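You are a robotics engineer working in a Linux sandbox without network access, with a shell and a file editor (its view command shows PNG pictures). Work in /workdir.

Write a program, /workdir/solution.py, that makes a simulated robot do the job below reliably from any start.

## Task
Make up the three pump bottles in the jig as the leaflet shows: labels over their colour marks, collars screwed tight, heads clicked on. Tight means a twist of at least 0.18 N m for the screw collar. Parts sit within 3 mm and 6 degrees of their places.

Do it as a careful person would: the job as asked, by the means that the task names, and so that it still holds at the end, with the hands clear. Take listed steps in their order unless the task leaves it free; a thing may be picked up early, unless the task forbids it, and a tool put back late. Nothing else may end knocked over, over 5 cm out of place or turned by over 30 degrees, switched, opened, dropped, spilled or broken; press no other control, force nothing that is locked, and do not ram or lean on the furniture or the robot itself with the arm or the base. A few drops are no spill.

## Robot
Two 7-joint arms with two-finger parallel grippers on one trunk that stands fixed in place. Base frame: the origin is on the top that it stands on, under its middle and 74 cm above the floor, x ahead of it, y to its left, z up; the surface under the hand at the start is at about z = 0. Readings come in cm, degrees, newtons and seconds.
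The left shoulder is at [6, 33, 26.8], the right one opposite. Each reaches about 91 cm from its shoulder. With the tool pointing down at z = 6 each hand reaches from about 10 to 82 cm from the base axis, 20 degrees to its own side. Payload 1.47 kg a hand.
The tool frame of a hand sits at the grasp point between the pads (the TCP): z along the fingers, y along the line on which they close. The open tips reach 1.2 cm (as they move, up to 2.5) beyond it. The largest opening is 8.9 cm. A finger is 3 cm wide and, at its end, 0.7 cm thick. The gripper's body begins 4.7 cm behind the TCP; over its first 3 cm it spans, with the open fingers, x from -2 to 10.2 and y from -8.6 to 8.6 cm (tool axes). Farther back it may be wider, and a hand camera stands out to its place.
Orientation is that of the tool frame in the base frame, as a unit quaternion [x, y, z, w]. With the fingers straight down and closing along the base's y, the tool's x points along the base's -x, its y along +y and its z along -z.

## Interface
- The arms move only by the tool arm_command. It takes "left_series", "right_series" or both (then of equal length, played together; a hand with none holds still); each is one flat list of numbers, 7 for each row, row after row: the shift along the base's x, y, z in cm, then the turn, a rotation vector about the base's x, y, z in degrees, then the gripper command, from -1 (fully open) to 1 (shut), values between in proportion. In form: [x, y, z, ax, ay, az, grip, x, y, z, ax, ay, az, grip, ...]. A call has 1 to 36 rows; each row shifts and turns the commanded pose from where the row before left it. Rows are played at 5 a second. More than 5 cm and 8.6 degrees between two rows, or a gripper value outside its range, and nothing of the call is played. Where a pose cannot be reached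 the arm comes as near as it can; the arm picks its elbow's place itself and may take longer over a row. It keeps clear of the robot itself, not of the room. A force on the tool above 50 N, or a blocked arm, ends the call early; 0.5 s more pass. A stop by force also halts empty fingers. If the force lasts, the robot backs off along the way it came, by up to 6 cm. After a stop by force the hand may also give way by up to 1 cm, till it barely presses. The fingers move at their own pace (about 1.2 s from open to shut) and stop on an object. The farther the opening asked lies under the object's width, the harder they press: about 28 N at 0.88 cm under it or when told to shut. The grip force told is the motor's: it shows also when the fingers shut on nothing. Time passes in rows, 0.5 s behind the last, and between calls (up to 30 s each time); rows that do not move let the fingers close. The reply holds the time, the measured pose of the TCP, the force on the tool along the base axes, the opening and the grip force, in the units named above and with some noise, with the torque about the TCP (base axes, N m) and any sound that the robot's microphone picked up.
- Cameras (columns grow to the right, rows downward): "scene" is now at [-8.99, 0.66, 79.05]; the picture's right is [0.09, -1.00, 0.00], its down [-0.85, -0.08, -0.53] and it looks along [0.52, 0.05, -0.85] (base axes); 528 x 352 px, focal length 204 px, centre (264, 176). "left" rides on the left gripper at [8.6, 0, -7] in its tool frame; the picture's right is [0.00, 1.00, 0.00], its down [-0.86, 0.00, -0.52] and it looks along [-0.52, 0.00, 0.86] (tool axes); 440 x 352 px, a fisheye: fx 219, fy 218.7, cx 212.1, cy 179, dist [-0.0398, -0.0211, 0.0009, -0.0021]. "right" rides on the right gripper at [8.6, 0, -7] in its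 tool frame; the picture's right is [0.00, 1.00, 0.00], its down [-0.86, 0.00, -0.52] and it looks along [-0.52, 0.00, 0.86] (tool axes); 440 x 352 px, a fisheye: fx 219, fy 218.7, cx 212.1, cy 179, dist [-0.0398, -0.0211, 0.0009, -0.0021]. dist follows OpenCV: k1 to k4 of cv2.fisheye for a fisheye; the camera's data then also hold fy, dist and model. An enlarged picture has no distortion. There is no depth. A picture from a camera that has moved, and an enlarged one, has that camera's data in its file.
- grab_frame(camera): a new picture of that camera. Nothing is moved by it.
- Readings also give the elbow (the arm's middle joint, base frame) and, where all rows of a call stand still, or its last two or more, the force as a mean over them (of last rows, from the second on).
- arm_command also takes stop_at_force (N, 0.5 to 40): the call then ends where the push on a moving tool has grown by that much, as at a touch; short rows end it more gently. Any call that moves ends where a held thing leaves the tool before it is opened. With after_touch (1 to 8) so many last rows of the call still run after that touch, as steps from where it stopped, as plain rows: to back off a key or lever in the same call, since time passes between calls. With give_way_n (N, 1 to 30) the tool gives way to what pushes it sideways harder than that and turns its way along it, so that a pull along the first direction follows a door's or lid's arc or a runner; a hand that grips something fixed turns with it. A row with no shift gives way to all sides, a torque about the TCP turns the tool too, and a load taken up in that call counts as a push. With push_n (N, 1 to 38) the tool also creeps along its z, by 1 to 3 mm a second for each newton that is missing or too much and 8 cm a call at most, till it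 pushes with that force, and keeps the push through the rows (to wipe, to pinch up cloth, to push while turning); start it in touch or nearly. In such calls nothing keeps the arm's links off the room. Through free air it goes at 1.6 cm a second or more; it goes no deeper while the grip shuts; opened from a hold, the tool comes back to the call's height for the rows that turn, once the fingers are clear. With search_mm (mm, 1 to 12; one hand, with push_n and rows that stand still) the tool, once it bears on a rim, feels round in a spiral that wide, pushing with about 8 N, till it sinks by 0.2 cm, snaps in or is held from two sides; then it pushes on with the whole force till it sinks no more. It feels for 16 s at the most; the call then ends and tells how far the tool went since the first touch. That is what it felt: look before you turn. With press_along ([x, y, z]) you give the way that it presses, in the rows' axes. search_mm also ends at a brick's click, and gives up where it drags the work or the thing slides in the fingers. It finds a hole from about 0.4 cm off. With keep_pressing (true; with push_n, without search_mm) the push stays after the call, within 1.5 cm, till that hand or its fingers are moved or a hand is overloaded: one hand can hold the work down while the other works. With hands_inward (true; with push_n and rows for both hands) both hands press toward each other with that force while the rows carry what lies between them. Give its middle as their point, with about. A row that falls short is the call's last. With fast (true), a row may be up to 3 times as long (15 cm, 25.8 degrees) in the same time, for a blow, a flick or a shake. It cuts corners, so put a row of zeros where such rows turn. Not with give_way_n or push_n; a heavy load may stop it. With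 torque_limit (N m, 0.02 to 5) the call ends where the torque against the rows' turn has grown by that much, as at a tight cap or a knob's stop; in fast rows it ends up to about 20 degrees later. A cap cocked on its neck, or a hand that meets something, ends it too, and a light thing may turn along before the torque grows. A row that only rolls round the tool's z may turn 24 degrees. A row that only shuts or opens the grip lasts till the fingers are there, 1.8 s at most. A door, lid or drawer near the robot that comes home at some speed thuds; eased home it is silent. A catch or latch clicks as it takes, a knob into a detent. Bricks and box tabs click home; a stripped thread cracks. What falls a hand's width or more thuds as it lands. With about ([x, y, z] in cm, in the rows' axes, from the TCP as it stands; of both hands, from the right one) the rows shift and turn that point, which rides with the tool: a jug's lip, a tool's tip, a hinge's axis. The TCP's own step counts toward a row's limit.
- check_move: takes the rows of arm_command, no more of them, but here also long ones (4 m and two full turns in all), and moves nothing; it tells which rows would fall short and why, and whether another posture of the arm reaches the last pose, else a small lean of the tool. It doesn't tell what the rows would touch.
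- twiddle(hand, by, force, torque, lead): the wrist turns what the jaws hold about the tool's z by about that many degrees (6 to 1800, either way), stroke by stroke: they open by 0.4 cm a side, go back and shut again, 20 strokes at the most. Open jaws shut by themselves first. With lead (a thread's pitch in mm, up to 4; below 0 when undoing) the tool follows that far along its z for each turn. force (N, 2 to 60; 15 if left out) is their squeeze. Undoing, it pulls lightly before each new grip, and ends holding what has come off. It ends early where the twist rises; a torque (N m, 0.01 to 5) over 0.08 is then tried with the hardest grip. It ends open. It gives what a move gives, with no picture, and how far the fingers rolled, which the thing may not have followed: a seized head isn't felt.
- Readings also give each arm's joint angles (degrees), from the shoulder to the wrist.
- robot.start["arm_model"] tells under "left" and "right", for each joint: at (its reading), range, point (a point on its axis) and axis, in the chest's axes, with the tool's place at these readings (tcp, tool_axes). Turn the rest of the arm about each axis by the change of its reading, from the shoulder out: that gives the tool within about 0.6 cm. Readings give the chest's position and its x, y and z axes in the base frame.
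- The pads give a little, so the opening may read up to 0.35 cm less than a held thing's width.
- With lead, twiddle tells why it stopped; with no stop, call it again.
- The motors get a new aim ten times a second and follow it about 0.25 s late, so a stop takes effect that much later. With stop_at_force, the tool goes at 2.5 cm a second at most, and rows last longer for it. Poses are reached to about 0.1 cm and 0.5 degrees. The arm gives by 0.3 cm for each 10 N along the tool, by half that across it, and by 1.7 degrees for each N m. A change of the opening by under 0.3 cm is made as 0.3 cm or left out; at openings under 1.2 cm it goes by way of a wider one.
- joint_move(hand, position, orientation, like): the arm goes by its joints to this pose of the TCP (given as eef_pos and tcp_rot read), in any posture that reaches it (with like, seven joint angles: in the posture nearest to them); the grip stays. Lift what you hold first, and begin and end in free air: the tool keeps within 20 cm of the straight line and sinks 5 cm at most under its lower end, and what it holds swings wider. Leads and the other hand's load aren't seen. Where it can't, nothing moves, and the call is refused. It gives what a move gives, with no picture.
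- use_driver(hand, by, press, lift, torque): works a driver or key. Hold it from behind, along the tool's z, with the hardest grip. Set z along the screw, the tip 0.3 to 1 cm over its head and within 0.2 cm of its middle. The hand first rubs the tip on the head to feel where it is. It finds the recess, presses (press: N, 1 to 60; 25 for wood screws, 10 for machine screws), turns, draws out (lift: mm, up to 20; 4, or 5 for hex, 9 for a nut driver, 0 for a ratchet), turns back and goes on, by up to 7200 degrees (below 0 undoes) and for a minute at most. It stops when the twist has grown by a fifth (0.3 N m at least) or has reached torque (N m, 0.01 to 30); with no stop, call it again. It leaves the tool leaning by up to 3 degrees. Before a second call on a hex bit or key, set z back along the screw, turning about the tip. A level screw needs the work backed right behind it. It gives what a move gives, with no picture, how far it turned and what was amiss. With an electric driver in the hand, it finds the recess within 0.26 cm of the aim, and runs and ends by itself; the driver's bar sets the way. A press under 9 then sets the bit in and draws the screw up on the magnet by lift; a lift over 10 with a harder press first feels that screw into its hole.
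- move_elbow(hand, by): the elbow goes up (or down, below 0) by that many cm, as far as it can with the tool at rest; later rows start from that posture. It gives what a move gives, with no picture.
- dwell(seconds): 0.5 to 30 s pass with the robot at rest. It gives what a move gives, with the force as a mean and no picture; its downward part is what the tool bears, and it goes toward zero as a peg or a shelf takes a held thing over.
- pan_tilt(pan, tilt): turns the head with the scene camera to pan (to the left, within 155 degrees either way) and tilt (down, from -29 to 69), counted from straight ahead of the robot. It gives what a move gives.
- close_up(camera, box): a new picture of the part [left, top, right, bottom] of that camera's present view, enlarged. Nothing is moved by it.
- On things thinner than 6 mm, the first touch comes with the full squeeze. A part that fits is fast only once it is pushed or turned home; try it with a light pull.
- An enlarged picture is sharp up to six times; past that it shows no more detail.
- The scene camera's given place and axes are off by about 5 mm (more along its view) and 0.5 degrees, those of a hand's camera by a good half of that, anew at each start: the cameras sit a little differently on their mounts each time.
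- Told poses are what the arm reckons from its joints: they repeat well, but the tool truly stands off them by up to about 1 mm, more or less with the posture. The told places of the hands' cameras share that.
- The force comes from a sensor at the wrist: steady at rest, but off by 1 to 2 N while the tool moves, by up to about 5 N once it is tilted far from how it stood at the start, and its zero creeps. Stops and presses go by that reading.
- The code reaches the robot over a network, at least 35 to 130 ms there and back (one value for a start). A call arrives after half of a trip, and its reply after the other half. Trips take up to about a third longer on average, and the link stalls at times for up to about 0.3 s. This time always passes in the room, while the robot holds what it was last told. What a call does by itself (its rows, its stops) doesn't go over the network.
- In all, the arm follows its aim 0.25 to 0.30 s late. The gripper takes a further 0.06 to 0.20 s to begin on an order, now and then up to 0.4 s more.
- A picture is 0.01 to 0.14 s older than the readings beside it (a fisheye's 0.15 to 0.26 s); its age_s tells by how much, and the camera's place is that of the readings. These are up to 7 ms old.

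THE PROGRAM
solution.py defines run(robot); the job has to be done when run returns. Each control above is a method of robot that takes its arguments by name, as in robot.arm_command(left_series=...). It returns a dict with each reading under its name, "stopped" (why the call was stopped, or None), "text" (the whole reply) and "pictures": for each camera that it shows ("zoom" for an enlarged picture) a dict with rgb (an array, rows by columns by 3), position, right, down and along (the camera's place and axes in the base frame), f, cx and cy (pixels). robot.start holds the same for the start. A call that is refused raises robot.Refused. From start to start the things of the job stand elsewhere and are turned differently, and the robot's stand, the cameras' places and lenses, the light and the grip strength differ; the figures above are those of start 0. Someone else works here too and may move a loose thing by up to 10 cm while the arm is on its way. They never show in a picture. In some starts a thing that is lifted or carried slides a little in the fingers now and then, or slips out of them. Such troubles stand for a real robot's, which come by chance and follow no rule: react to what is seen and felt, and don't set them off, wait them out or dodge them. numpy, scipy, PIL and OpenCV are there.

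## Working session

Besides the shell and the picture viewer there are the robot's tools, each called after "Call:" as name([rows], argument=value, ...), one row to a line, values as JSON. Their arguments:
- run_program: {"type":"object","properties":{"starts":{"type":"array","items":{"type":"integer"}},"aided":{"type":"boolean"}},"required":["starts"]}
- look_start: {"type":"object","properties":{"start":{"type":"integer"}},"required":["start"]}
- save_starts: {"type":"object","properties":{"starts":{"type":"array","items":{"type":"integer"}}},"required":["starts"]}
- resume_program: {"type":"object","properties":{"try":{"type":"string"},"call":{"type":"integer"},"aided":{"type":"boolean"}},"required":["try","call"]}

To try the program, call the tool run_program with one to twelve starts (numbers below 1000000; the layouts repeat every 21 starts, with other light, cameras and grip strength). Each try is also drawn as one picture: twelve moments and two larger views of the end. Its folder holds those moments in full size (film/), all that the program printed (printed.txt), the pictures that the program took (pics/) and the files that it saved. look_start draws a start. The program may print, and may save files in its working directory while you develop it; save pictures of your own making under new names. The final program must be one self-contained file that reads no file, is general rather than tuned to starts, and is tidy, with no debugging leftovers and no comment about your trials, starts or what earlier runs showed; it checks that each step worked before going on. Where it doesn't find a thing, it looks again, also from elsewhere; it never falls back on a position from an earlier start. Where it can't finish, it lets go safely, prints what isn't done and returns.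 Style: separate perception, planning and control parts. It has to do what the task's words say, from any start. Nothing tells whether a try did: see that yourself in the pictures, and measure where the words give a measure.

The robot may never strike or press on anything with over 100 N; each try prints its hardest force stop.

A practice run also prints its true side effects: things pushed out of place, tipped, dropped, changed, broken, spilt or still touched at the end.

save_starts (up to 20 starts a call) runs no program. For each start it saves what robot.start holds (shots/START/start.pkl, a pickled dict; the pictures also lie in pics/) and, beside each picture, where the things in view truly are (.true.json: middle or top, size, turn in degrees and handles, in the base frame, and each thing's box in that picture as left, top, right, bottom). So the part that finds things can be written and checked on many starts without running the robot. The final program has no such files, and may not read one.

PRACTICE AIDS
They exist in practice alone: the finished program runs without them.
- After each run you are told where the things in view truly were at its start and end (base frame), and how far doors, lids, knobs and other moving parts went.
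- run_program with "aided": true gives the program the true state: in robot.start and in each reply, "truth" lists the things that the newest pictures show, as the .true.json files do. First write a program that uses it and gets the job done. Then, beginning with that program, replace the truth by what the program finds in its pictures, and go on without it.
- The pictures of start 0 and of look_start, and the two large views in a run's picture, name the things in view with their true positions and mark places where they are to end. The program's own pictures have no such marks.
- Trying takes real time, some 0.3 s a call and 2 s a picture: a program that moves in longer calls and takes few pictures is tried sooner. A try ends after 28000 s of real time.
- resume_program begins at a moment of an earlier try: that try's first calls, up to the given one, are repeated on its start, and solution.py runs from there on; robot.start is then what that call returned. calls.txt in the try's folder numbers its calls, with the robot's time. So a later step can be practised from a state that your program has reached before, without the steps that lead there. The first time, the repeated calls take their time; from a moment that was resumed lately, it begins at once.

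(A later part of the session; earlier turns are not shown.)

```bash
cd /workdir && cat src/a_geom.py src/b_world.py
```

```text
import collections
import contextlib
import functools
import itertools
import math

import cv2
import numpy as np
from scipy.sparse.csgraph import dijkstra
from scipy.spatial.distance import cdist
from scipy.spatial.transform import Rotation

UP = np.array([0.0, 0.0, 1.0])


def unit(v):
    v = np.asarray(v, float)
    return v / np.maximum(np.linalg.norm(v, axis=-1, keepdims=True), 1e-12)


def turn(axis, degrees):
    return Rotation.from_rotvec(unit(axis) * math.radians(degrees)).as_matrix()


def rot_log(R):
    return Rotation.from_matrix(R).as_rotvec()


def rot_exp(v):
    return Rotation.from_rotvec(v).as_matrix()


def pose(R=None, p=(0, 0, 0)):
    T = np.eye(4)
    if R is not None:
        T[:3, :3] = R
    T[:3, 3] = p
    return T


def inverse(T):
    return pose(T[:3, :3].T, -T[:3, :3].T @ T[:3, 3])


def apply(T, points):
    return np.asarray(points, float) @ T[:3, :3].T + T[:3, 3]


def carried(poses, spheres):
    """Spheres (x, y, z, radius) of one frame, with that frame at each of the poses."""
    centres = spheres[:, :3] @ np.swapaxes(poses[..., :3, :3], -1, -2) + poses[..., None, :3, 3]
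    return np.concatenate([centres, np.broadcast_to(spheres[:, 3:], (*centres.shape[:-1], 1))], axis=-1)


def shifted(T, by):
    return pose(T[:3, :3], T[:3, 3] + by)


def between(A, B, s):
    """The pose a fraction s along the straight way from A to B."""
    spin = rot_log(B[:3, :3] @ A[:3, :3].T)
    return pose(rot_exp(spin * s) @ A[:3, :3], A[:3, 3] + (B[:3, 3] - A[:3, 3]) * s)


def gap(A, B):
    """Distance (cm) and angle (degrees) between two poses."""
    return (float(np.linalg.norm(A[:3, 3] - B[:3, 3])),
            math.degrees(np.linalg.norm(rot_log(A[:3, :3] @ B[:3, :3].T))))


def angle(a, b):
    return math.degrees(math.acos(float(np.clip(unit(a) @ unit(b), -1, 1))))


def align(a, b):
    """The least rotation that takes the direction a to b."""
    return turn(np.cross(a, b), angle(a, b))


def axes(z, x):
    """A rotation with the given z axis and its x axis as near to x as can be."""
    z = unit(z)
    y = unit(np.cross(z, x))
    return np.column_stack([np.cross(y, z), y, z])


def level(degrees):
    return np.array([math.cos(math.radians(degrees)), math.sin(math.radians(degrees)), 0.0])


def bearing(v):
    return math.degrees(math.atan2(v[1], v[0]))


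def wrap(degrees, period=360.0):
    return (degrees + period / 2) % period - period / 2


# ---------------------------------------------------------------------------------------------
# What the things of the job are like. Lengths are in cm.
# ---------------------------------------------------------------------------------------------

class Piece:
    """A convex body of level rings (z, radius[, straight half length in x, and in y])."""

    def __init__(self, *rings, at=(0.0, 0.0)):
        rings = np.array([(*r, 0, 0)[:4] for r in rings], float)
        around = (np.arange(32) + 0.5) * np.pi / 16
        circle = np.column_stack([np.cos(around), np.sin(around)])
        outline = at + rings[:, 1, None, None] * circle + rings[:, None, 2:] * np.sign(circle)
        heights = np.broadcast_to(rings[:, 0, None, None], (len(rings), 32, 1))
        self.points = np.unique(np.concatenate([outline, heights], axis=2).reshape(-1, 3), axis=0)
        widest = rings[np.argmax(rings[:, 1:] @ (2, 1, 1))]
        self.corner = widest[1]
        self.half = np.append(widest[2:] + widest[1], np.ptp(rings[:, 0]) / 2)
        self.centre = np.append(at, rings[:, 0].min() + self.half[2])

    def spheres(self):
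        """Spheres that roughly cover the piece."""
        longest = np.argmax(self.half)
        radius = np.linalg.norm(np.delete(self.half, longest)) * 0.9
        along = np.eye(3)[longest] * max(self.half[longest] - radius / 2, 0)
        return beads(self.centre - along, self.centre + along, radius, 1.2)


def block(xs, ys, zs):
    half = (np.ptp(xs) / 2, np.ptp(ys) / 2)
    return Piece((zs[0], 0, *half), (zs[1], 0, *half), at=(np.mean(xs), np.mean(ys)))


def beads(a, b, radius, spacing=0.8):
    """Spheres (x, y, z, radius) in a row from a to b."""
    count = math.ceil(math.dist(a, b) / (radius * spacing)) + 1
    return np.column_stack([np.linspace(a, b, count), np.full(count, radius)])


class Thing:
    """Pieces at a pose in the base frame."""

    def __init__(self, name, pieces, T):
        self.name, self.pieces, self.T = name, pieces, T

    def points(self, T=None):
        return apply(self.T if T is None else T, np.vstack([p.points for p in self.pieces]))


BOARD_TOP, JIG_TOP, POCKET_FLOOR, RACK_TOP = 0.9, 5.3, 2.3, 10.3
POCKET_HALF = 2.3
POCKET_PLACES = (8.5, 0.0, -8.5)
RACK_HOLES = ((7.0, 21.0), (7.0, 27.0), (7.0, 33.0))
RACK_SHELVES = ((7.0, 24.0), (7.0, 30.0))
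COLOURS = ("pink", "green", "blue")

# The work place in the bench frame, whose origin lies on the table under the middle of the jig.
BOARD_SPAN = ((-17.0, 13.0), (-37.0, 37.0))
JIG_SPAN = ((-4.5, 4.5), (-13.5, 13.5))
RACK_SPAN = ((5.0, 9.0), (18.0, 36.0))
TABLE_SPANS = (((-44.5, 35.5), (-44.0, 60.5)), ((-44.5, -9.5), (-61.5, -44.0)))
FIXTURES = {
    "table": [block(*span, (-9, 0)) for span in TABLE_SPANS],
    "board": [block(*BOARD_SPAN, (-1, BOARD_TOP))],
    "pegs": [Piece((0, 0.25), (1.7, 0.25), at=(-10.0, y)) for y in (-20.2, -26.7, -33.2)],
    "jig": [block(*JIG_SPAN, (BOARD_TOP, JIG_TOP))],
    "rack": [block(*RACK_SPAN, (BOARD_TOP, RACK_TOP))],
    "walls": [block((-9, 60), (-90, -45.5), (-80, 200)), block((-120, 0), (-90, -62), (-80, 200)),
              block((37, 60), (-90, 150), (-80, 200)), block((12, 40), (-50, 150), (61, 90)),
              block((23, 40), (-50, 150), (49, 62))],
}
LEAFLET_FOOT, LEAFLET_LEAN, LEAFLET_HALF, LEAFLET_LENGTH = 15.5, 27.0, 21.0, 29.7
LEAFLET = [block((0, 14), (-LEAFLET_HALF - 1, LEAFLET_HALF + 1), (0, LEAFLET_LENGTH))]
PART_CEILING = 12.0


class Grip:
    """Two sides of a part that lie `width` apart over some heights, at these turns about the z axis of `frame`."""

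    def __init__(self, width, heights, rolls=range(0, 360, 15), cost=0.0, frame=np.eye(4)):
        self.width, self.heights, self.rolls, self.cost, self.frame = width, heights, rolls, cost, frame


class Shape:
    """What a camera sees of a thing: the outline of some pieces, and the edges of flat faces and holes.

    Each of the `rims` is a ring, the way it faces along z, and whether it is brighter inside.
    """

    def __init__(self, pieces, rims):
        self.outlined, self.rims = pieces, rims
        self.points = np.vstack([p.points for p in pieces])
        self.bottom, self.top = self.points[:, 2].min(), self.points[:, 2].max()
        self.middle = np.array([0.0, 0.0, (self.bottom + self.top) / 2])
        self.size = np.linalg.norm(self.points - self.middle, axis=1).max()


class Kind(Shape):
    """A kind of part. Its frame has z up as it is mounted and x toward its label or spout.

    `showing` are the pieces that stay in sight when it is mounted. `rests` are the ways in which it
    lies on level ground and `leans` some in which it lies on an edge, each with the turn about the
    vertical after which it looks the same. Its shape repeats after a turn by `symmetry` about its
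    axis (0 for a round part). `seat` is the height of its frame when it is mounted, and it perches
    `perch` above that till it is made fast. Above the perch, it can safely be let go below `caught`,
    clears what it goes onto at `entry`, and is lined up with that at `hover`. `pushes` are the
    rising forces with which it is lowered onto the perch. `flanks` are some heights and radii along
    the straight sides of a long part.
    """

    def __init__(self, name, pieces, rims, rests, symmetry, grips, seat, caught, entry, hover,
                 perch=0.0, pushes=(3, 8), leans=(), showing=None, flanks=()):
        super().__init__(pieces, rims)
        self.name, self.pieces, self.sunk = name, pieces, Shape(showing or pieces, rims)
        self.rests, self.leans, self.symmetry, self.grips = rests, list(leans), symmetry, grips
        self.seat, self.perch, self.caught, self.entry, self.hover = seat, perch, caught, entry, hover
        self.pushes, self.width, self.flanks, self.long = pushes, grips[0].width, np.array(flanks), bool(flanks)
        self.spheres = np.vstack([piece.spheres() for piece in pieces])

    def levelled(self, R):
        """The resting orientation nearest to R."""
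        ups = []
        for rest, _ in self.rests:
            spin = bearing(R[2]) - bearing(rest[2])
            ups.append(turn(UP, round(spin / self.symmetry) * self.symmetry if self.symmetry else spin) @ rest[2])
        return align(R @ max(ups, key=lambda up: up @ R[2]), UP) @ R

    def laid(self, R, place):
        """The pose in which it is turned by R and has its middle over a place on the ground."""
        T = pose(R, place - R @ self.middle)
        return shifted(T, (place[2] - apply(T, self.points)[:, 2].min()) * UP)


def tipped(degrees, roll=0):
    return turn((1, 0, 0), degrees) @ turn(UP, roll)


def bottle_pieces(foot):
    rings = (*foot, (8.3, 1.45), (8.85, 1.25), (9.15, 0.75))
    return [Piece(*[(z, 0.75, half, half) for z, half in rings]), Piece((9.15, 1.22), (10.5, 1.22), (10.75, 1.15))]


INSERT_TOP = [Piece((0, 1.15), (0.2, 1.15)), Piece((0.2, 0.68), (2.3, 0.68), (2.4, 0.55)),
              Piece((2.4, 0.35), (3.5, 0.35), (3.6, 0.27))]
BOTTLE = Kind("bottle", bottle_pieces([(0, 1.3), (0.15, 1.45)]), showing=bottle_pieces([(2.9, 1.45)]),
              rims=[(Piece((10.75, 0.85)), 1, -1)],
              rests=[(tipped(0), 90), (tipped(90), 360), (tipped(90, 45), 360)], symmetry=90,
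              grips=[Grip(4.4, (0.5, 8.3), range(0, 360, 90)), Grip(5.6, (0.5, 8.3), range(45, 360, 90), cost=4.0),
                     Grip(2.4, (9.25, 10.7), cost=4.0)],
              flanks=[(z, 2.45) for z in np.linspace(0.5, 8, 8)] + [(9.6, 1.22), (10.4, 1.22)],
              seat=POCKET_FLOOR, caught=1.5, entry=3.0, hover=6.0)
INSERT = Kind("insert", INSERT_TOP + [Piece((-3.3, 0.2), (-2.5, 0.75), (0, 0.75)), Piece((-8.8, 0.2), (-3.3, 0.2))],
              showing=INSERT_TOP, rims=[(Piece((3.6, 0.27)), 1, 1)], rests=[(tipped(84), 360)], symmetry=0,
              grips=[Grip(1.36, (0.2, 2.3)), Grip(0.7, (2.4, 3.5), cost=2.0), Grip(1.5, (-2.5, 0), cost=0.5),
                     Grip(0.4, (-8.8, -3.3), cost=3.0)],
              flanks=[(z, radius) for radius, heights in ((0.2, (-8.3, -7.2, -6.1, -5, -3.9)), (0.75, (-2.2, -1.4, -0.6)),
                                                          (0.68, (0.6, 1.3, 2)), (0.35, (2.7, 3.3))) for z in heights],
              seat=13.1, caught=2.0, entry=8.8, hover=11.0)
COLLAR = Kind("collar", [Piece((0, 1.55), (0.05, 1.6), (1.75, 1.6), (1.8, 1.55))],
              rims=[(Piece((1.8, 0.73)), 1, -1), (Piece((0, 1.35)), -1, -1)],
              rests=[(tipped(0), 0), (tipped(180), 0), (tipped(90), 360)], leans=[(tipped(25), 360), (tipped(155), 360)],
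              symmetry=0, grips=[Grip(3.12, (0.05, 1.75))], seat=11.8, perch=0.7, caught=0.4, entry=4.2, hover=7.0)
HEAD = Kind("head",
            [Piece((1.25, 1.18), (1.5, 1.29), (2.25, 1.29), (2.5, 1.17)), Piece((0, 0.77), (0.07, 0.84), (1.25, 0.84)),
             Piece(*[(z, 0.02, 1.13, half) for z, half in ((1.7, 0.23), (1.85, 0.38), (2.2, 0.38), (2.35, 0.23))],
                   at=(2.15, 0))],
            rims=[], rests=[(tipped(0), 360), (tipped(180), 360), (tipped(90, -16), 360), (tipped(-90, 16), 360)],
            symmetry=360, grips=[Grip(2.6, (1.4, 2.3), (0, 15, 165, 180, 195, 345)), Grip(1.66, (0.05, 1.2), cost=0.3),
                                 Grip(2.5, (-0.8, 0.8), (0, 180), 2.0, pose(tipped(90), (0, 0, 1.25)))],
            seat=15.5, perch=0.45, caught=0.38, entry=0.75, hover=4.5, pushes=(3, 8, 14, 20))
STACK = (BOTTLE, INSERT, COLLAR, HEAD)


class Part(Thing):
    """A part of the kit. It is `propped` while it sits in a hole or on another part, `lodged` while it lies anyhow.

    `pocket` is where it has been mounted, `fast` whether the work on it is done there, and
    `checked` whether it has been seen to sit right.
    """

    def __init__(self, kind, T, colour=None, propped=False, pocket=None):
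        super().__init__(f"{colour} {kind.name}" if colour else kind.name, kind.pieces, T)
        self.kind, self.colour, self.propped = kind, colour, propped
        self.pocket, self.fast, self.checked, self.lodged = pocket, False, False, False

    @property
    def tilt(self):
        return angle(self.T[:3, 2], UP)

    @property
    def shape(self):
        return self.kind.sunk if self.propped else self.kind

    @property
    def middle(self):
        return apply(self.T, self.shape.middle)


class World:
    """What is known of the bench and the parts on it. `doubt` is how far off the bench may be."""

    UNSEEN = [block((-22, 35), (-60, 60), (0, PART_CEILING))]

    def __init__(self, bench, leaflet):
        self.bench, self.leaflet, self.doubt = bench, leaflet, 2.0
        self.parts, self.marks = [], None
        self.surveyed, self.last_seen = False, None

    def fixtures(self):
        things = [Thing(name, pieces, self.bench) for name, pieces in FIXTURES.items()]
        return things + [Thing("post", pieces, T) for pieces, T in POST] + [Thing("leaflet", LEAFLET, self.leaflet)]

    def unseen(self):
        """The room in which a loose part may stand unnoticed."""
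        return Thing("unseen", self.UNSEEN, self.bench)

    def obstacles(self):
        return self.fixtures() + self.parts + ([] if self.surveyed else [self.unseen()])

    def loose(self, kind):
        return [part for part in self.parts if part.kind is kind and part.pocket is None]

    def mounted(self, kind, pocket):
        return next((part for part in self.parts if part.kind is kind and part.pocket == pocket), None)

    def under(self, kind, pocket):
        """The part onto which one of this kind goes; None for a bottle or where it is not there yet."""
        return None if kind is BOTTLE else self.mounted(STACK[STACK.index(kind) - 1], pocket)

    def covered(self, part):
        """Whether the next part has been mounted on a mounted one."""
        return any(other.pocket == part.pocket and self.under(other.kind, other.pocket) is part for other in self.parts)

    def vacant(self, kind):
        """The pockets that are ready for a part of this kind."""
        return [pocket for pocket in range(len(POCKET_PLACES))
                if not self.mounted(kind, pocket) and (kind is BOTTLE or self.under(kind, pocket))]

    def suits(self, part, pocket):
        return part.colour in (None, self.marks[pocket])

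    def missing(self):
        """Stand-ins for the parts whose places are not known."""
        names = collections.Counter(part.name for part in self.parts)
        kit = [Part(kind, pose(), colour if kind is BOTTLE else None) for kind in STACK for colour in COLOURS]
        return [part for k, part in enumerate(kit) if sum(p.name == part.name for p in kit[:k + 1]) > names[part.name]]

    def unsettle(self, place):
        """Notes that the parts round a place may have moved: the loose ones have to be found anew."""
        near = [part for part in self.parts if math.dist(part.middle[:2], place[:2]) < 14]
        for part in near:
            part.checked = False
        self.parts = [part for part in self.parts if part not in near or part.pocket is not None]
        self.surveyed, self.last_seen = False, place

    def seat(self, kind, pocket):
        """The pose of a mounted part, with its label or spout to the front."""
        T = self.bench @ pose(turn(UP, 180), (0, POCKET_PLACES[pocket], kind.seat))
        if self.under(kind, pocket):
            T[:2, 3] = self.under(kind, pocket).middle[:2]
        return T

    def line_up(self, part):
        """Sets a part that sits right, and those under it, upright on one axis."""
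        axis = part.middle[:2]
        for other in self.parts:
            if other.pocket == part.pocket and STACK.index(other.kind) <= STACK.index(part.kind):
                other.T = pose(align(other.T[:3, 2], UP) @ other.T[:3, :3], (*axis, other.T[2, 3]))

    def grounded(self, points):
        """The points of the table, board, jig or rack that lie under points of the base frame."""
        local = apply(inverse(self.bench), points)
        local[..., 2] = np.select([within(local, span) for span in (JIG_SPAN, RACK_SPAN, BOARD_SPAN)],
                                  [JIG_TOP, RACK_TOP, BOARD_TOP], 0.0)
        return apply(self.bench, local)

    def on_table(self, points, margin=0.0):
        local = apply(inverse(self.bench), points)
        return np.any([within(local, span, margin) for span in TABLE_SPANS], axis=0)


def within(points, span, margin=0.0):
    return np.all([(points[..., i] > low + margin) & (points[..., i] < high - margin)
                   for i, (low, high) in enumerate(span)], axis=0)


# ---------------------------------------------------------------------------------------------
# What the robot is like.
# ---------------------------------------------------------------------------------------------

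WIDEST = 8.9
POST = [([Piece((0, 5.0), (1.5, 5.0)), block((-3, 3), (-3, 3), (0, 12))], pose()),
        ([block((-3, 3), (-3, 3), (0, 70))], pose(turn((0, 1, 0), -12), (0, 0, 8)))]

# Capsules round the left arm with all joints at zero, from its foot: link, two ends, radius.
LINKS = [(0, (0, 0, 2), (0, 0, 14), 6.0), (1, (0, 0, 16), (0, 0, 27), 5.4),
         (2, (0, -7.5, 26.8), (0, -7.5, 42), 5.0), (2, (0, -7.5, 42), (0, 0, 42), 5.0),
         (3, (0, 0, 44), (1, -1, 53), 4.8), (3, (5.25, -2, 56.1), (5.25, 6.5, 56.1), 5.0),
         (4, (5.25, 6.5, 56.1), (-2.5, 6.5, 65.5), 4.9), (4, (-2.5, 6.5, 65.5), (-2.5, 0, 65.5), 4.7),
         (4, (-2.5, 0, 65.5), (-2.5, 0, 76), 4.4), (5, (-2.5, 1, 77), (-2.5, 7, 84), 3.8),
         (5, (-2.5, 7, 84), (-2.5, 6.5, 90.4), 4.0), (6, (-2.5, 4, 90.4), (-2.5, 0, 90.4), 4.2),
         (6, (-2.5, 0, 90.4), (-10.6, 0, 89.9), 4.3), (6, (-10.1, 0, 90.4), (-10.1, 0, 99), 4.1)]
LENS = np.array([8.6, 0.0, -7.0])
CAMERA_MOUNT = pose(axes((-0.517, 0, 0.856), (0, 1, 0)), LENS)


def finger_reach(width):
    """How far the finger tips reach beyond the tool's centre point at an opening."""
    return math.sqrt(5.5 ** 2 - (width / 2 - 0.9) ** 2) - 2.99


def hand_spheres(width):
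    """Spheres round the gripper and its camera, in the tool frame."""
    y, tip = width / 2, finger_reach(width)
    finger = [beads((-1.15, y + 0.4, z), (1.15, y + 0.4, z), 0.4, 2) for z in tip - 0.4 - 0.85 * np.arange(5)]
    finger += [np.array([(x, y + 0.35, tip - 0.15, 0.15) for x in (-1.35, 1.35)]),
               beads((0, y + 0.7, tip - 1.8), (0, y + 0.9, tip - 4.2), 0.7, 1.5)]
    for x in (-0.5, 0.5):
        finger += [beads((x, y + 1.2, tip - 5.2), (x, y + 3.0, tip - 7.8), 1.15, 1.4),
                   beads((x, y + 0.6, tip - 5.3), (x, 2.0, -6.0), 0.9, 2.0)]
    finger += [beads((0, y + 3.0, tip - 7.8), (0, 4.5, -9.0), 1.2, 1.4)]
    finger = np.vstack(finger)
    body = [beads((0, -3.2, z), (0, 3.2, z), r) for z, r in ((-6.7, 2.1), (-8.5, 2.9))]
    body += [beads((x, -4.2, -5.35), (x, 4.2, -5.35), 0.8, 1.4) for x in (-1.4, 1.4)]
    body += [beads((0, -1.8, z), (0, 1.8, z), 3.8) for z in (-11.0, -14.0)]
    body += [np.array([(0, 0, -17.5, 4.2), (0, 5.3, -18, 1.6), (-4.2, 0, -10, 2.5), (9.2, 0, -8.3, 2.1)]),
             beads((4, 0, -12.3), (8, 0, -9.3), 1.0, 1.5)]
    return np.vstack([finger, finger * (1, -1, 1, 1)] + body)
```

```bash
cd /workdir && cat src/c_view.py src/d_colour.py src/e_fit.py
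```

```text
# ---------------------------------------------------------------------------------------------
# Perception: pictures, and the poses of the things in them.
# ---------------------------------------------------------------------------------------------

class Camera:
    """What has been learnt of a camera: the error of its told pose and its colour cast."""

    def __init__(self, name):
        self.name = name
        self.correction = np.eye(4)
        self.white = None


class View:
    """A picture, with the spheres that the robot filled when it was taken."""

    def __init__(self, camera, picture, told, robot_spheres):
        self.camera, self.told, self.robot_spheres = camera, told, robot_spheres
        self.rgb = np.asarray(picture["rgb"], np.uint8)
        self.size = np.array(self.rgb.shape[1::-1])
        self.focal = np.array([picture["f"], picture.get("fy", picture["f"])])
        self.centre = np.array([picture["cx"], picture["cy"]]) - 0.5
        self.distortion = picture["dist"] if picture.get("model") == "fisheye" else None
        self.maps = {}

    @property
    def T(self):
        return self.told @ self.camera.correction

    @property
    def eye(self):
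        return self.T[:3, 3]

    def local(self, points, T=None):
        T = self.T if T is None else T
        return (np.asarray(points, float) - T[:3, 3]) @ T[:3, :3]

    def pixels(self, local):
        if self.distortion is None:
            return self.centre + self.focal * local[..., :2] / np.maximum(local[..., 2:], 1e-2)
        radius = np.linalg.norm(local[..., :2], axis=-1, keepdims=True) + 1e-9
        slant = np.arctan2(radius, local[..., 2:])
        bent = slant * np.polyval([*self.distortion[::-1], 1], np.minimum(slant, 1.3) ** 2)
        return self.centre + self.focal * local[..., :2] * bent / radius

    def project(self, points):
        return self.pixels(self.local(points))

    def scale(self, point):
        """Pixels to a cm at a point."""
        local = self.local(point)
        return self.focal[0] / max(local[2] if self.distortion is None else np.linalg.norm(local), 1.0)

    def sample(self, image, pixels):
        rows = np.asarray(pixels, np.float32).reshape(len(pixels), -1, 2)
        values = cv2.remap(image, rows, None, cv2.INTER_LINEAR, borderMode=cv2.BORDER_REPLICATE)
        return values.reshape(np.shape(pixels)[:-1] + image.shape[2:])

    def inside(self, pixels):
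        """Which pixels lie in the picture and, for a fisheye, in its lit circle."""
        good = np.all((pixels > 1) & (pixels < self.size - 2), axis=-1)
        if self.distortion is not None:
            good &= np.linalg.norm((pixels - self.centre) / self.focal, axis=-1) < 0.93
        return good

    def paint(self, mask, points):
        """Fills the picture of a convex body."""
        local = self.local(points)
        local = local[local[:, 2] > 0.1 * np.linalg.norm(local, axis=1)]
        if len(local) >= 3:
            rim = local[cv2.convexHull((local[:, :2] / local[:, 2:]).astype(np.float32), returnPoints=False)[:, 0]]
            rim = np.linspace(rim, np.roll(rim, -1, axis=0), 6, endpoint=False, axis=1).reshape(-1, 3)
            cv2.fillPoly(mask, [np.rint(self.pixels(rim) * 8).astype(np.int32)], 1, shift=3)

    def robot_mask(self):
        if "robot" not in self.maps:
            mask = np.zeros(self.rgb.shape[:2], np.uint8)
            around = np.arange(12) * np.pi / 6
            for *centre, radius in self.robot_spheres:
                out = np.array(centre) - self.eye
                if out @ self.T[:3, 2] > 0 and np.linalg.norm(out) > radius + 1:
                    R = axes(out, self.T[:3, 0] + 0.01)
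                    self.paint(mask, centre + 1.1 * radius * (np.outer(np.cos(around), R[:, 0])
                                                             + np.outer(np.sin(around), R[:, 1])))
            self.maps["robot"] = cv2.dilate(mask, np.ones((5, 5), np.uint8))
        return self.maps["robot"]

    def cover(self, things=()):
        """A mask of the pixels that the robot or one of the things takes up."""
        mask = self.robot_mask().copy()
        for thing in things:
            for piece in thing.pieces:
                self.paint(mask, apply(thing.T, piece.points))
        return mask

    def read(self, image, points, cover):
        """The image's values at points of the room, and which of the points are in plain view."""
        local = self.local(points)
        pixels = self.pixels(local)
        seen = self.inside(pixels) & (local[..., 2] > 1) & (self.sample(cover, pixels) == 0)
        return self.sample(image, pixels), seen


def grid(xs, ys, z, step):
    """Points of a level grid, with x along the first axis."""
    X, Y = np.meshgrid(np.arange(xs[0], xs[1] + 1e-6, step), np.arange(ys[0], ys[1] + 1e-6, step), indexing="ij")
    return np.stack([X, Y, np.full_like(X, z)], axis=-1)


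def find_bench(view):
    """The rough bench frame, from the blue board with the pale jig on it, and how well they match."""
    rgb = view.rgb.astype(np.float32) + 4
    blue, cover, step = np.log(rgb[..., 2] / rgb[..., 0]), view.cover(), 0.5
    near = grid((-22, 18), (-42, 42), 0, step)
    on_jig = within(near, JIG_SPAN)
    by_jig = within(near, ((-6, 9), (-16, 16)))
    board = np.where(within(near, BOARD_SPAN), 1.0 * ~by_jig, -1.0)
    jig = np.where(on_jig, -1.0, 1.0 * within(near, ((-4.5, 7.5), (-17, 17))))
    best = (-1.0, None)
    for yaw in range(-12, 13, 2):
        frame = pose(turn(UP, yaw))
        places = apply(frame, grid((-5, 80), (-80, 70), 0, step))
        score = 0
        for template, height in ((board, BOARD_TOP), (jig, JIG_TOP)):
            values, seen = view.read(blue, places + height * UP, cover)
            low, high = np.percentile(values[seen], (30, 93))
            signed = np.clip((values - (low + high) / 2) / (high - low) * 4, -1, 1) * seen
            score = score + cv2.matchTemplate(signed.astype(np.float32), template.astype(np.float32), cv2.TM_CCORR)
        score /= np.abs(board).sum() + np.abs(jig).sum()
        i, j = np.unravel_index(np.argmax(score), score.shape)
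        if score[i, j] > best[0]:
            best = (score[i, j], shifted(frame, places[i, j] - apply(frame, near[0, 0])))
    return best[1], best[0]


def find_leaflet(view, bench):
    """The pose of the leaning leaflet: the band of white paper and black print behind the board."""
    rgb = view.rgb.astype(np.float32) + 4
    grey = np.log(rgb.mean(axis=2))
    print_ = np.minimum(cv2.morphologyEx(grey, cv2.MORPH_BLACKHAT, np.ones((5, 5), np.uint8)), 0.3)
    plane = bench @ pose(turn((0, 1, 0), LEAFLET_LEAN), (LEAFLET_FOOT, 0, 0))
    sheet = grid((4, LEAFLET_LENGTH - 2), (-45, 45), 0, 0.5)[..., ::-1]
    cover = view.cover([Thing("rack", FIXTURES["rack"], shifted(bench, 3 * UP))])
    score = 0
    for image in (grey + print_, print_, np.log(rgb[..., 2] / rgb[..., 0])):
        values, seen = view.read(image, apply(plane, sheet), cover)
        score = score + ((values - values[seen].mean()) / values[seen].std() * seen).sum(axis=0)
    offset = sheet[0, np.argmax(np.convolve(score, np.ones(int(4 * LEAFLET_HALF) + 1), "same")), 1]
    return plane @ pose(None, (0, offset, 0))


def cached(make):
    """Lets a view remember the image that `make` derives from it."""
    def lookup(view):
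        if make not in view.maps:
            view.maps[make] = np.ascontiguousarray(make(view), np.float32)
        return view.maps[make]
    return lookup


@cached
def smoothed(view):
    return cv2.GaussianBlur(view.rgb.astype(np.float32), (0, 0), 0.7 if view.distortion is not None else 1.0)


@cached
def brightness(view):
    return 2 * np.log(smoothed(view).mean(axis=2) + 6)


def balance(camera, views, bench):
    """Takes the lit parts of the jig's top as the camera's white."""
    spots = np.concatenate([grid((x, x), (-13, 13), JIG_TOP, 0.5) for x in (-3.4, 3.4)])
    colours = np.concatenate([values[seen] for values, seen in
                              (view.read(smoothed(view), apply(bench, spots), view.cover()) for view in views)])
    light = colours.sum(axis=1)
    camera.white = np.median(colours[light >= np.median(light)], axis=0)


def ramp(values, low, high):
    return np.clip((values - low) / (high - low), 0, 1)


@cached
def tones(view):
    """Log ratios of red and of blue to green, and log lightness, all against white."""
    rgb = (smoothed(view) + 3) / (view.camera.white + 3)
    return [np.log(rgb[..., 0] / rgb[..., 1]), np.log(rgb[..., 2] / rgb[..., 1]), np.log(rgb.mean(axis=2))]


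@cached
def pinkness(view):
    red, blue, _ = tones(view)
    return ramp(red + 0.5 * blue, 0.18, 0.5)


@cached
def greenness(view):
    red, blue, _ = tones(view)
    return ramp(-red - blue, 0.25, 0.65) * ramp(-red, 0.05, 0.25)


@cached
def blueness(view):
    red, blue, _ = tones(view)
    return ramp(blue - red, 0.4, 0.75) * ramp(blue, 0.1, 0.25)


@cached
def yellowness(view):
    red, blue, _ = tones(view)
    return ramp(-red - blue, 0.1, 0.28) * ramp(red, -0.05, 0.05)


@cached
def blackness(view):
    """Black plastic is dark, or a plain grey where a lamp glints on it."""
    red, blue, light = tones(view)
    red, blue = (cv2.GaussianBlur(tone, (0, 0), 1.0) for tone in (red, blue))
    plain = ramp(np.hypot(red + 0.03, 0.5 * (blue - 0.08)), 0.09, 0.04)
    unsaturated = ramp(np.hypot(red + 0.03, blue - 0.08), 0.4, 0.25)
    return np.minimum(0.8 * ramp(-light, 0.8, 1.6) + 0.45 * plain, 1) * unsaturated


@cached
def whiteness(view):
    """White plastic is light, less tinted than what lies round it, and in a wide view a narrow bright streak."""
    red, blue, light = tones(view)
    tint = np.hypot(red, blue - 0.01)
    window = min(int(view.focal[0] / 16), 75) * 2 + 1
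    around = np.clip(cv2.medianBlur(np.uint8(np.minimum(tint * 500, 255)), window) / 500, 0.1, 0.2)
    white = ramp(tint / around, 0.8, 0.2) * ramp(light, -1.4, -0.8) * (0.75 + 0.25 * ramp(light, -0.6, 0.3))
    if view.distortion is None:
        return white
    streaks = cv2.morphologyEx(np.log(smoothed(view)[..., 2] + 6), cv2.MORPH_TOPHAT, np.ones((19, 19), np.uint8))
    return white * ramp(streaks, 0.06, 0.22)


@cached
def paleness(view):
    """White plastic also where it lies in the tinted shade of other things."""
    red, blue, light = tones(view)
    return ramp(np.hypot(red, blue - 0.01), 0.24, 0.12) * ramp(light, -1.6, -1.0)


@cached
def pale_contrast(view):
    """Images of which one steps down from white plastic to anything else, be it white too."""
    light = tones(view)[2]
    return np.dstack([whiteness(view), *(paleness(view) * ramp(sign * light, *span) * 3
                                         for sign, span in ((1, (-1.5, 0.5)), (-1, (-0.5, 1.5))))])


@cached
def edge_field(view):
    """A vector for each pixel on an edge: up to 1 long, and at twice the angle of the edge's normal."""
    logs = np.log(smoothed(view) + 6)
    right, down = (cv2.Sobel(logs, cv2.CV_32F, *way, scale=1 / 8) for way in ((1, 0), (0, 1)))
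    field = ((right + 1j * down) ** 2).mean(axis=2)
    power = np.abs(field)
    field *= ramp(power / (cv2.dilate(power, np.ones((3, 3), np.uint8)) + 1e-9), 0.5, 0.9) / (power + 0.015 ** 2)
    return np.dstack([field.real, field.imag])


@cached
def oddness(view):
    """How much a spot differs from its surroundings, which neither a plain edge nor a broad glare does."""
    ratio = np.log((smoothed(view) + 6) / (cv2.medianBlur(view.rgb, 23) + 6.0))
    light = ratio.mean(axis=2, keepdims=True)
    return ramp(np.linalg.norm(ratio - 0.85 * light, axis=2), 0.035, 0.1)


EVIDENCE = {"pink bottle": pinkness, "green bottle": greenness, "blue bottle": blueness,
            "collar": yellowness, "head": blackness, "insert": whiteness}


def outline_evidence(part):
    """What makes the image that steps down across a part's outline."""
    return pale_contrast if part.kind is INSERT and part.lodged else EVIDENCE[part.name]


class Edges:
    """Points of a model that ought to lie on edges in one view, and the edges found near them."""

    def __init__(self, view, model, T, evidence, cover, reach):
        self.view = view
        self.scale = view.scale(apply(T, model.middle))
        spacing = max(model.size / 14, 1.5 / self.scale)
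        groups = [(self._trace(model.outlined, T, spacing), evidence(view), 1)] if model.outlined else []
        for rim, facing, polarity in model.rims:
            if facing * T[:3, 2] @ unit(view.eye - apply(T, rim.centre)) > 0.3:
                groups.append((self._trace([rim], T, spacing), brightness(view), polarity))
        found = [self._search(*trace, image, sign, cover, max(reach * self.scale, 2.5)) for trace, image, sign in groups]
        empty = (np.zeros((0, 3)), np.zeros((0, 2)), np.zeros((0, 2)), np.zeros(0), np.zeros(0))
        self.points, self.normals, self.targets, self.strength, self.support = map(np.concatenate, zip(empty, *found))

    def _trace(self, pieces, T, spacing):
        """Evenly spaced points on the joint silhouette of some pieces, their pixels and outward normals."""
        view, hulls, traces = self.view, [], []
        depth = max(view.local(apply(T, pieces[0].centre))[2], 1.0)
        for piece in pieces:
            flat = self._flat(T, piece.points)
            order = cv2.convexHull(flat.astype(np.float32), returnPoints=False)[:, 0]
            order = np.append(order, order[0])
            run = np.append(0, np.cumsum(np.linalg.norm(np.diff(flat[order], axis=0), axis=1)))
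            at = np.linspace(0, run[-1], max(8, int(run[-1] * depth / spacing)), endpoint=False)
            edge = np.minimum(np.searchsorted(run, at, "right"), len(run) - 1) - 1
            a, b = piece.points[order[edge]], piece.points[order[edge + 1]]
            share = (at - run[edge]) / np.maximum(run[edge + 1] - run[edge], 1e-12)
            traces.append((a + share[:, None] * (b - a), unit(b - a)))
            hulls.append(flat[order])
        points, ways = [], []
        for k, (P, way) in enumerate(traces):
            flat, keep = self._flat(T, P), np.ones(len(P), bool)
            for hull in hulls[:k] + hulls[k + 1:]:
                outward = unit(np.diff(hull, axis=0))[:, ::-1] * (1, -1)
                keep &= (flat @ outward.T - (hull[:-1] * outward).sum(axis=1)).max(axis=1) > 0.06 / depth
            points.append(P[keep])
            ways.append(way[keep])
        points, ways = np.vstack(points), np.vstack(ways)
        pixels = view.project(apply(T, points))
        return points, pixels, unit(view.project(apply(T, points + 0.02 * ways)) - pixels)[:, ::-1] * (1, -1)

    def _flat(self, T, points):
        local = self.view.local(apply(T, points))
        return local[:, :2] / np.maximum(local[:, 2:], 0.5)

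    def _search(self, points, pixels, normals, image, polarity, cover, reach):
        """Along each normal, where the image steps down the most."""
        view, count, window = self.view, 10, 4
        offsets = np.arange(-count - window, count + window + 1) * reach / count
        lines = pixels[:, None] + offsets[:, None] * normals[:, None]
        if len(points):
            open_ = view.inside(lines) & (view.sample(cover, lines) == 0)
            keep = open_[:, count - 2:-count + 2].all(axis=1)
            points, pixels, normals, lines, open_ = points[keep], pixels[keep], normals[keep], lines[keep], open_[keep]
        if not len(points):
            return points, normals, pixels, np.zeros(0), np.zeros(0)
        kernel = np.sign(np.arange(-window, window + 1.0))[None] / window

        def steps(values):
            return -cv2.filter2D(values, -1, kernel)[:, window:-window]

        step = np.clip(np.atleast_3d(polarity * steps(view.sample(image, lines))).max(axis=2), 0, 1) * open_[:, window:-window]
        change = np.linalg.norm(steps(view.sample(smoothed(view), lines)), axis=2)
        merit = np.sqrt(step) * change / (change.max(axis=1, keepdims=True) + 4)
        best = np.argmax((merit * (1 - 0.35 * np.linspace(-1, 1, 2 * count + 1) ** 2))[:, 1:-1], axis=1) + 1
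        rows = np.arange(len(best))
        before, here, after = (merit[rows, best + k] for k in (-1, 0, 1))
        shift = np.clip((after - before) / np.maximum(4 * here - 2 * (before + after), 1e-6), -1, 1)
        targets = pixels + ((best + shift - count) * reach / count)[:, None] * normals
        return points, normals, targets, np.minimum(here * 1.5, 1), np.minimum(merit[:, count] * 1.5, 1)

    def misses(self, T, eye=None):
        """How far, in cm, each point lies outside its edge."""
        pixels = self.view.pixels(self.view.local(apply(T, self.points), eye))
        return ((pixels - self.targets) * self.normals).sum(axis=1) / self.scale


class Fit:
    """The pose of a model that best matches the edges in some views.

    `spread` says how far the pose may leave the guess: cm along and degrees about the axes of
    `frame`, turning about `pivot`. The mounting errors of `cameras` are found along with it.
    `score`, up to 1, tells how much more of the outline lies on an edge than would by luck.
    """

    MOUNT_SPREAD = (0.3, 0.3, 0.4, 0.4, 0.4, 0.4)

    def __init__(self, model, guess, views, evidence, spread, reaches, covers=None, frame=np.eye(3), pivot=None, cameras=()):
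        self.guess, self.frame, self.cameras = guess, frame, list(cameras)
        self.pivot = apply(guess, model.middle) if pivot is None else pivot
        covers = covers or [view.robot_mask() for view in views]
        self.spread = np.concatenate([spread] + [self.MOUNT_SPREAD] * len(cameras)).astype(float)
        self.spread.reshape(-1, 6)[:, 3:] *= np.pi / 180
        x = np.zeros(len(self.spread))
        for k, camera in enumerate(self.cameras, 1):
            x[6 * k:6 * k + 6] = *camera.correction[:3, 3], *rot_log(camera.correction[:3, :3])
        for reach in reaches:
            self.edges = [Edges(view, model, self._pose(x), evidence, cover, reach) for view, cover in zip(views, covers)]
            self.edges = [e for e in self.edges if len(e.points) >= 6]
            if self.edges:
                x = self._improve(x, reach)
            for k, camera in enumerate(self.cameras, 1):
                camera.correction = self._mount(x, k)
        self.T = self._pose(x)
        luck = 0.25 if evidence is pale_contrast else 0.0
        self.scores = {e.view: (np.mean(e.strength / (1 + (e.misses(self.T) / self._noise(e, 0.06)) ** 2)) - luck) / (1 - luck)
                       for e in self.edges}
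        self.count = sum(len(e.points) for e in self.edges)
        weights = [len(e.points) * e.scale for e in self.edges]
        self.score = float(np.average(list(self.scores.values()), weights=weights)) if self.edges else 0.0

    def _pose(self, x):
        R = rot_exp(self.frame @ x[3:6])
        return pose(R, self.pivot + self.frame @ x[:3] - R @ self.pivot) @ self.guess

    @staticmethod
    def _mount(x, k):
        return pose(rot_exp(x[6 * k + 3:6 * k + 6]), x[6 * k:6 * k + 3])

    @staticmethod
    def _noise(edges, floor):
        return math.hypot(floor, 0.9 / edges.scale)

    def _misses(self, x):
        T = self._pose(x)
        mounts = {camera: self._mount(x, k) for k, camera in enumerate(self.cameras, 1)}
        return np.concatenate([e.misses(T, e.view.told @ mounts.get(e.view.camera, e.view.camera.correction))
                               for e in self.edges])

    def _improve(self, x, reach):
        misses = self._misses(x)
        J = np.column_stack([(self._misses(x + 1e-4 * d) - misses) / 1e-4 for d in np.eye(len(x))])
        noise = np.concatenate([np.full(len(e.points), self._noise(e, 0.03)) for e in self.edges])
        trust = np.concatenate([e.strength ** 2 * 24 / max(len(e.points), 24) for e in self.edges]) / noise ** 2
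        step = np.zeros(len(x))
        for width in (1.0, 0.5, 0.25, 0.25):
            weights = trust / (1 + ((misses + J @ step) / np.maximum(noise, width * reach)) ** 2) ** 2
            step = -np.linalg.solve(J.T @ (weights[:, None] * J) + np.diag(self.spread ** -2),
                                    J.T @ (weights * misses) + x / self.spread ** 2)
        return x + step


class JigTop:
    """The model of the jig's top face, in the bench frame."""

    middle = np.array([0.0, 0.0, JIG_TOP])
    size = 5.0
    outlined = []
    rims = [(Piece((JIG_TOP, 0, 4.5, 13.5)), 1, 1)] + [
        (Piece((JIG_TOP, 0, POCKET_HALF, POCKET_HALF), at=(0.0, y)), 1, -1) for y in POCKET_PLACES]


def centre_jig(view, bench):
    """The bench frame moved to where a view shows the jig's bright top with its three pockets."""
    step, near = 0.2, grid((-6, 6), (-15, 15), JIG_TOP, 0.2)
    pockets = np.any([within(near - (0, y, 0), [(-POCKET_HALF, POCKET_HALF)] * 2) for y in POCKET_PLACES], axis=0)
    template = np.where(pockets, -1.0, np.where(within(near, JIG_SPAN), 1.0, -0.5))
    places, best = grid((-10, 10), (-19, 19), JIG_TOP, step), (-1.0, bench)
    for yaw in range(-4, 5):
        frame = bench @ pose(turn(UP, yaw))
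        values, seen = view.read(brightness(view), apply(frame, places), view.cover())
        values[~seen] = np.median(values)
        score = cv2.matchTemplate(values, template.astype(np.float32), cv2.TM_CCOEFF_NORMED)
        i, j = np.unravel_index(np.argmax(score), score.shape)
        if score[i, j] > best[0]:
            best = (score[i, j], frame @ pose(None, places[i, j] - near[0, 0]))
    return best[1]
```

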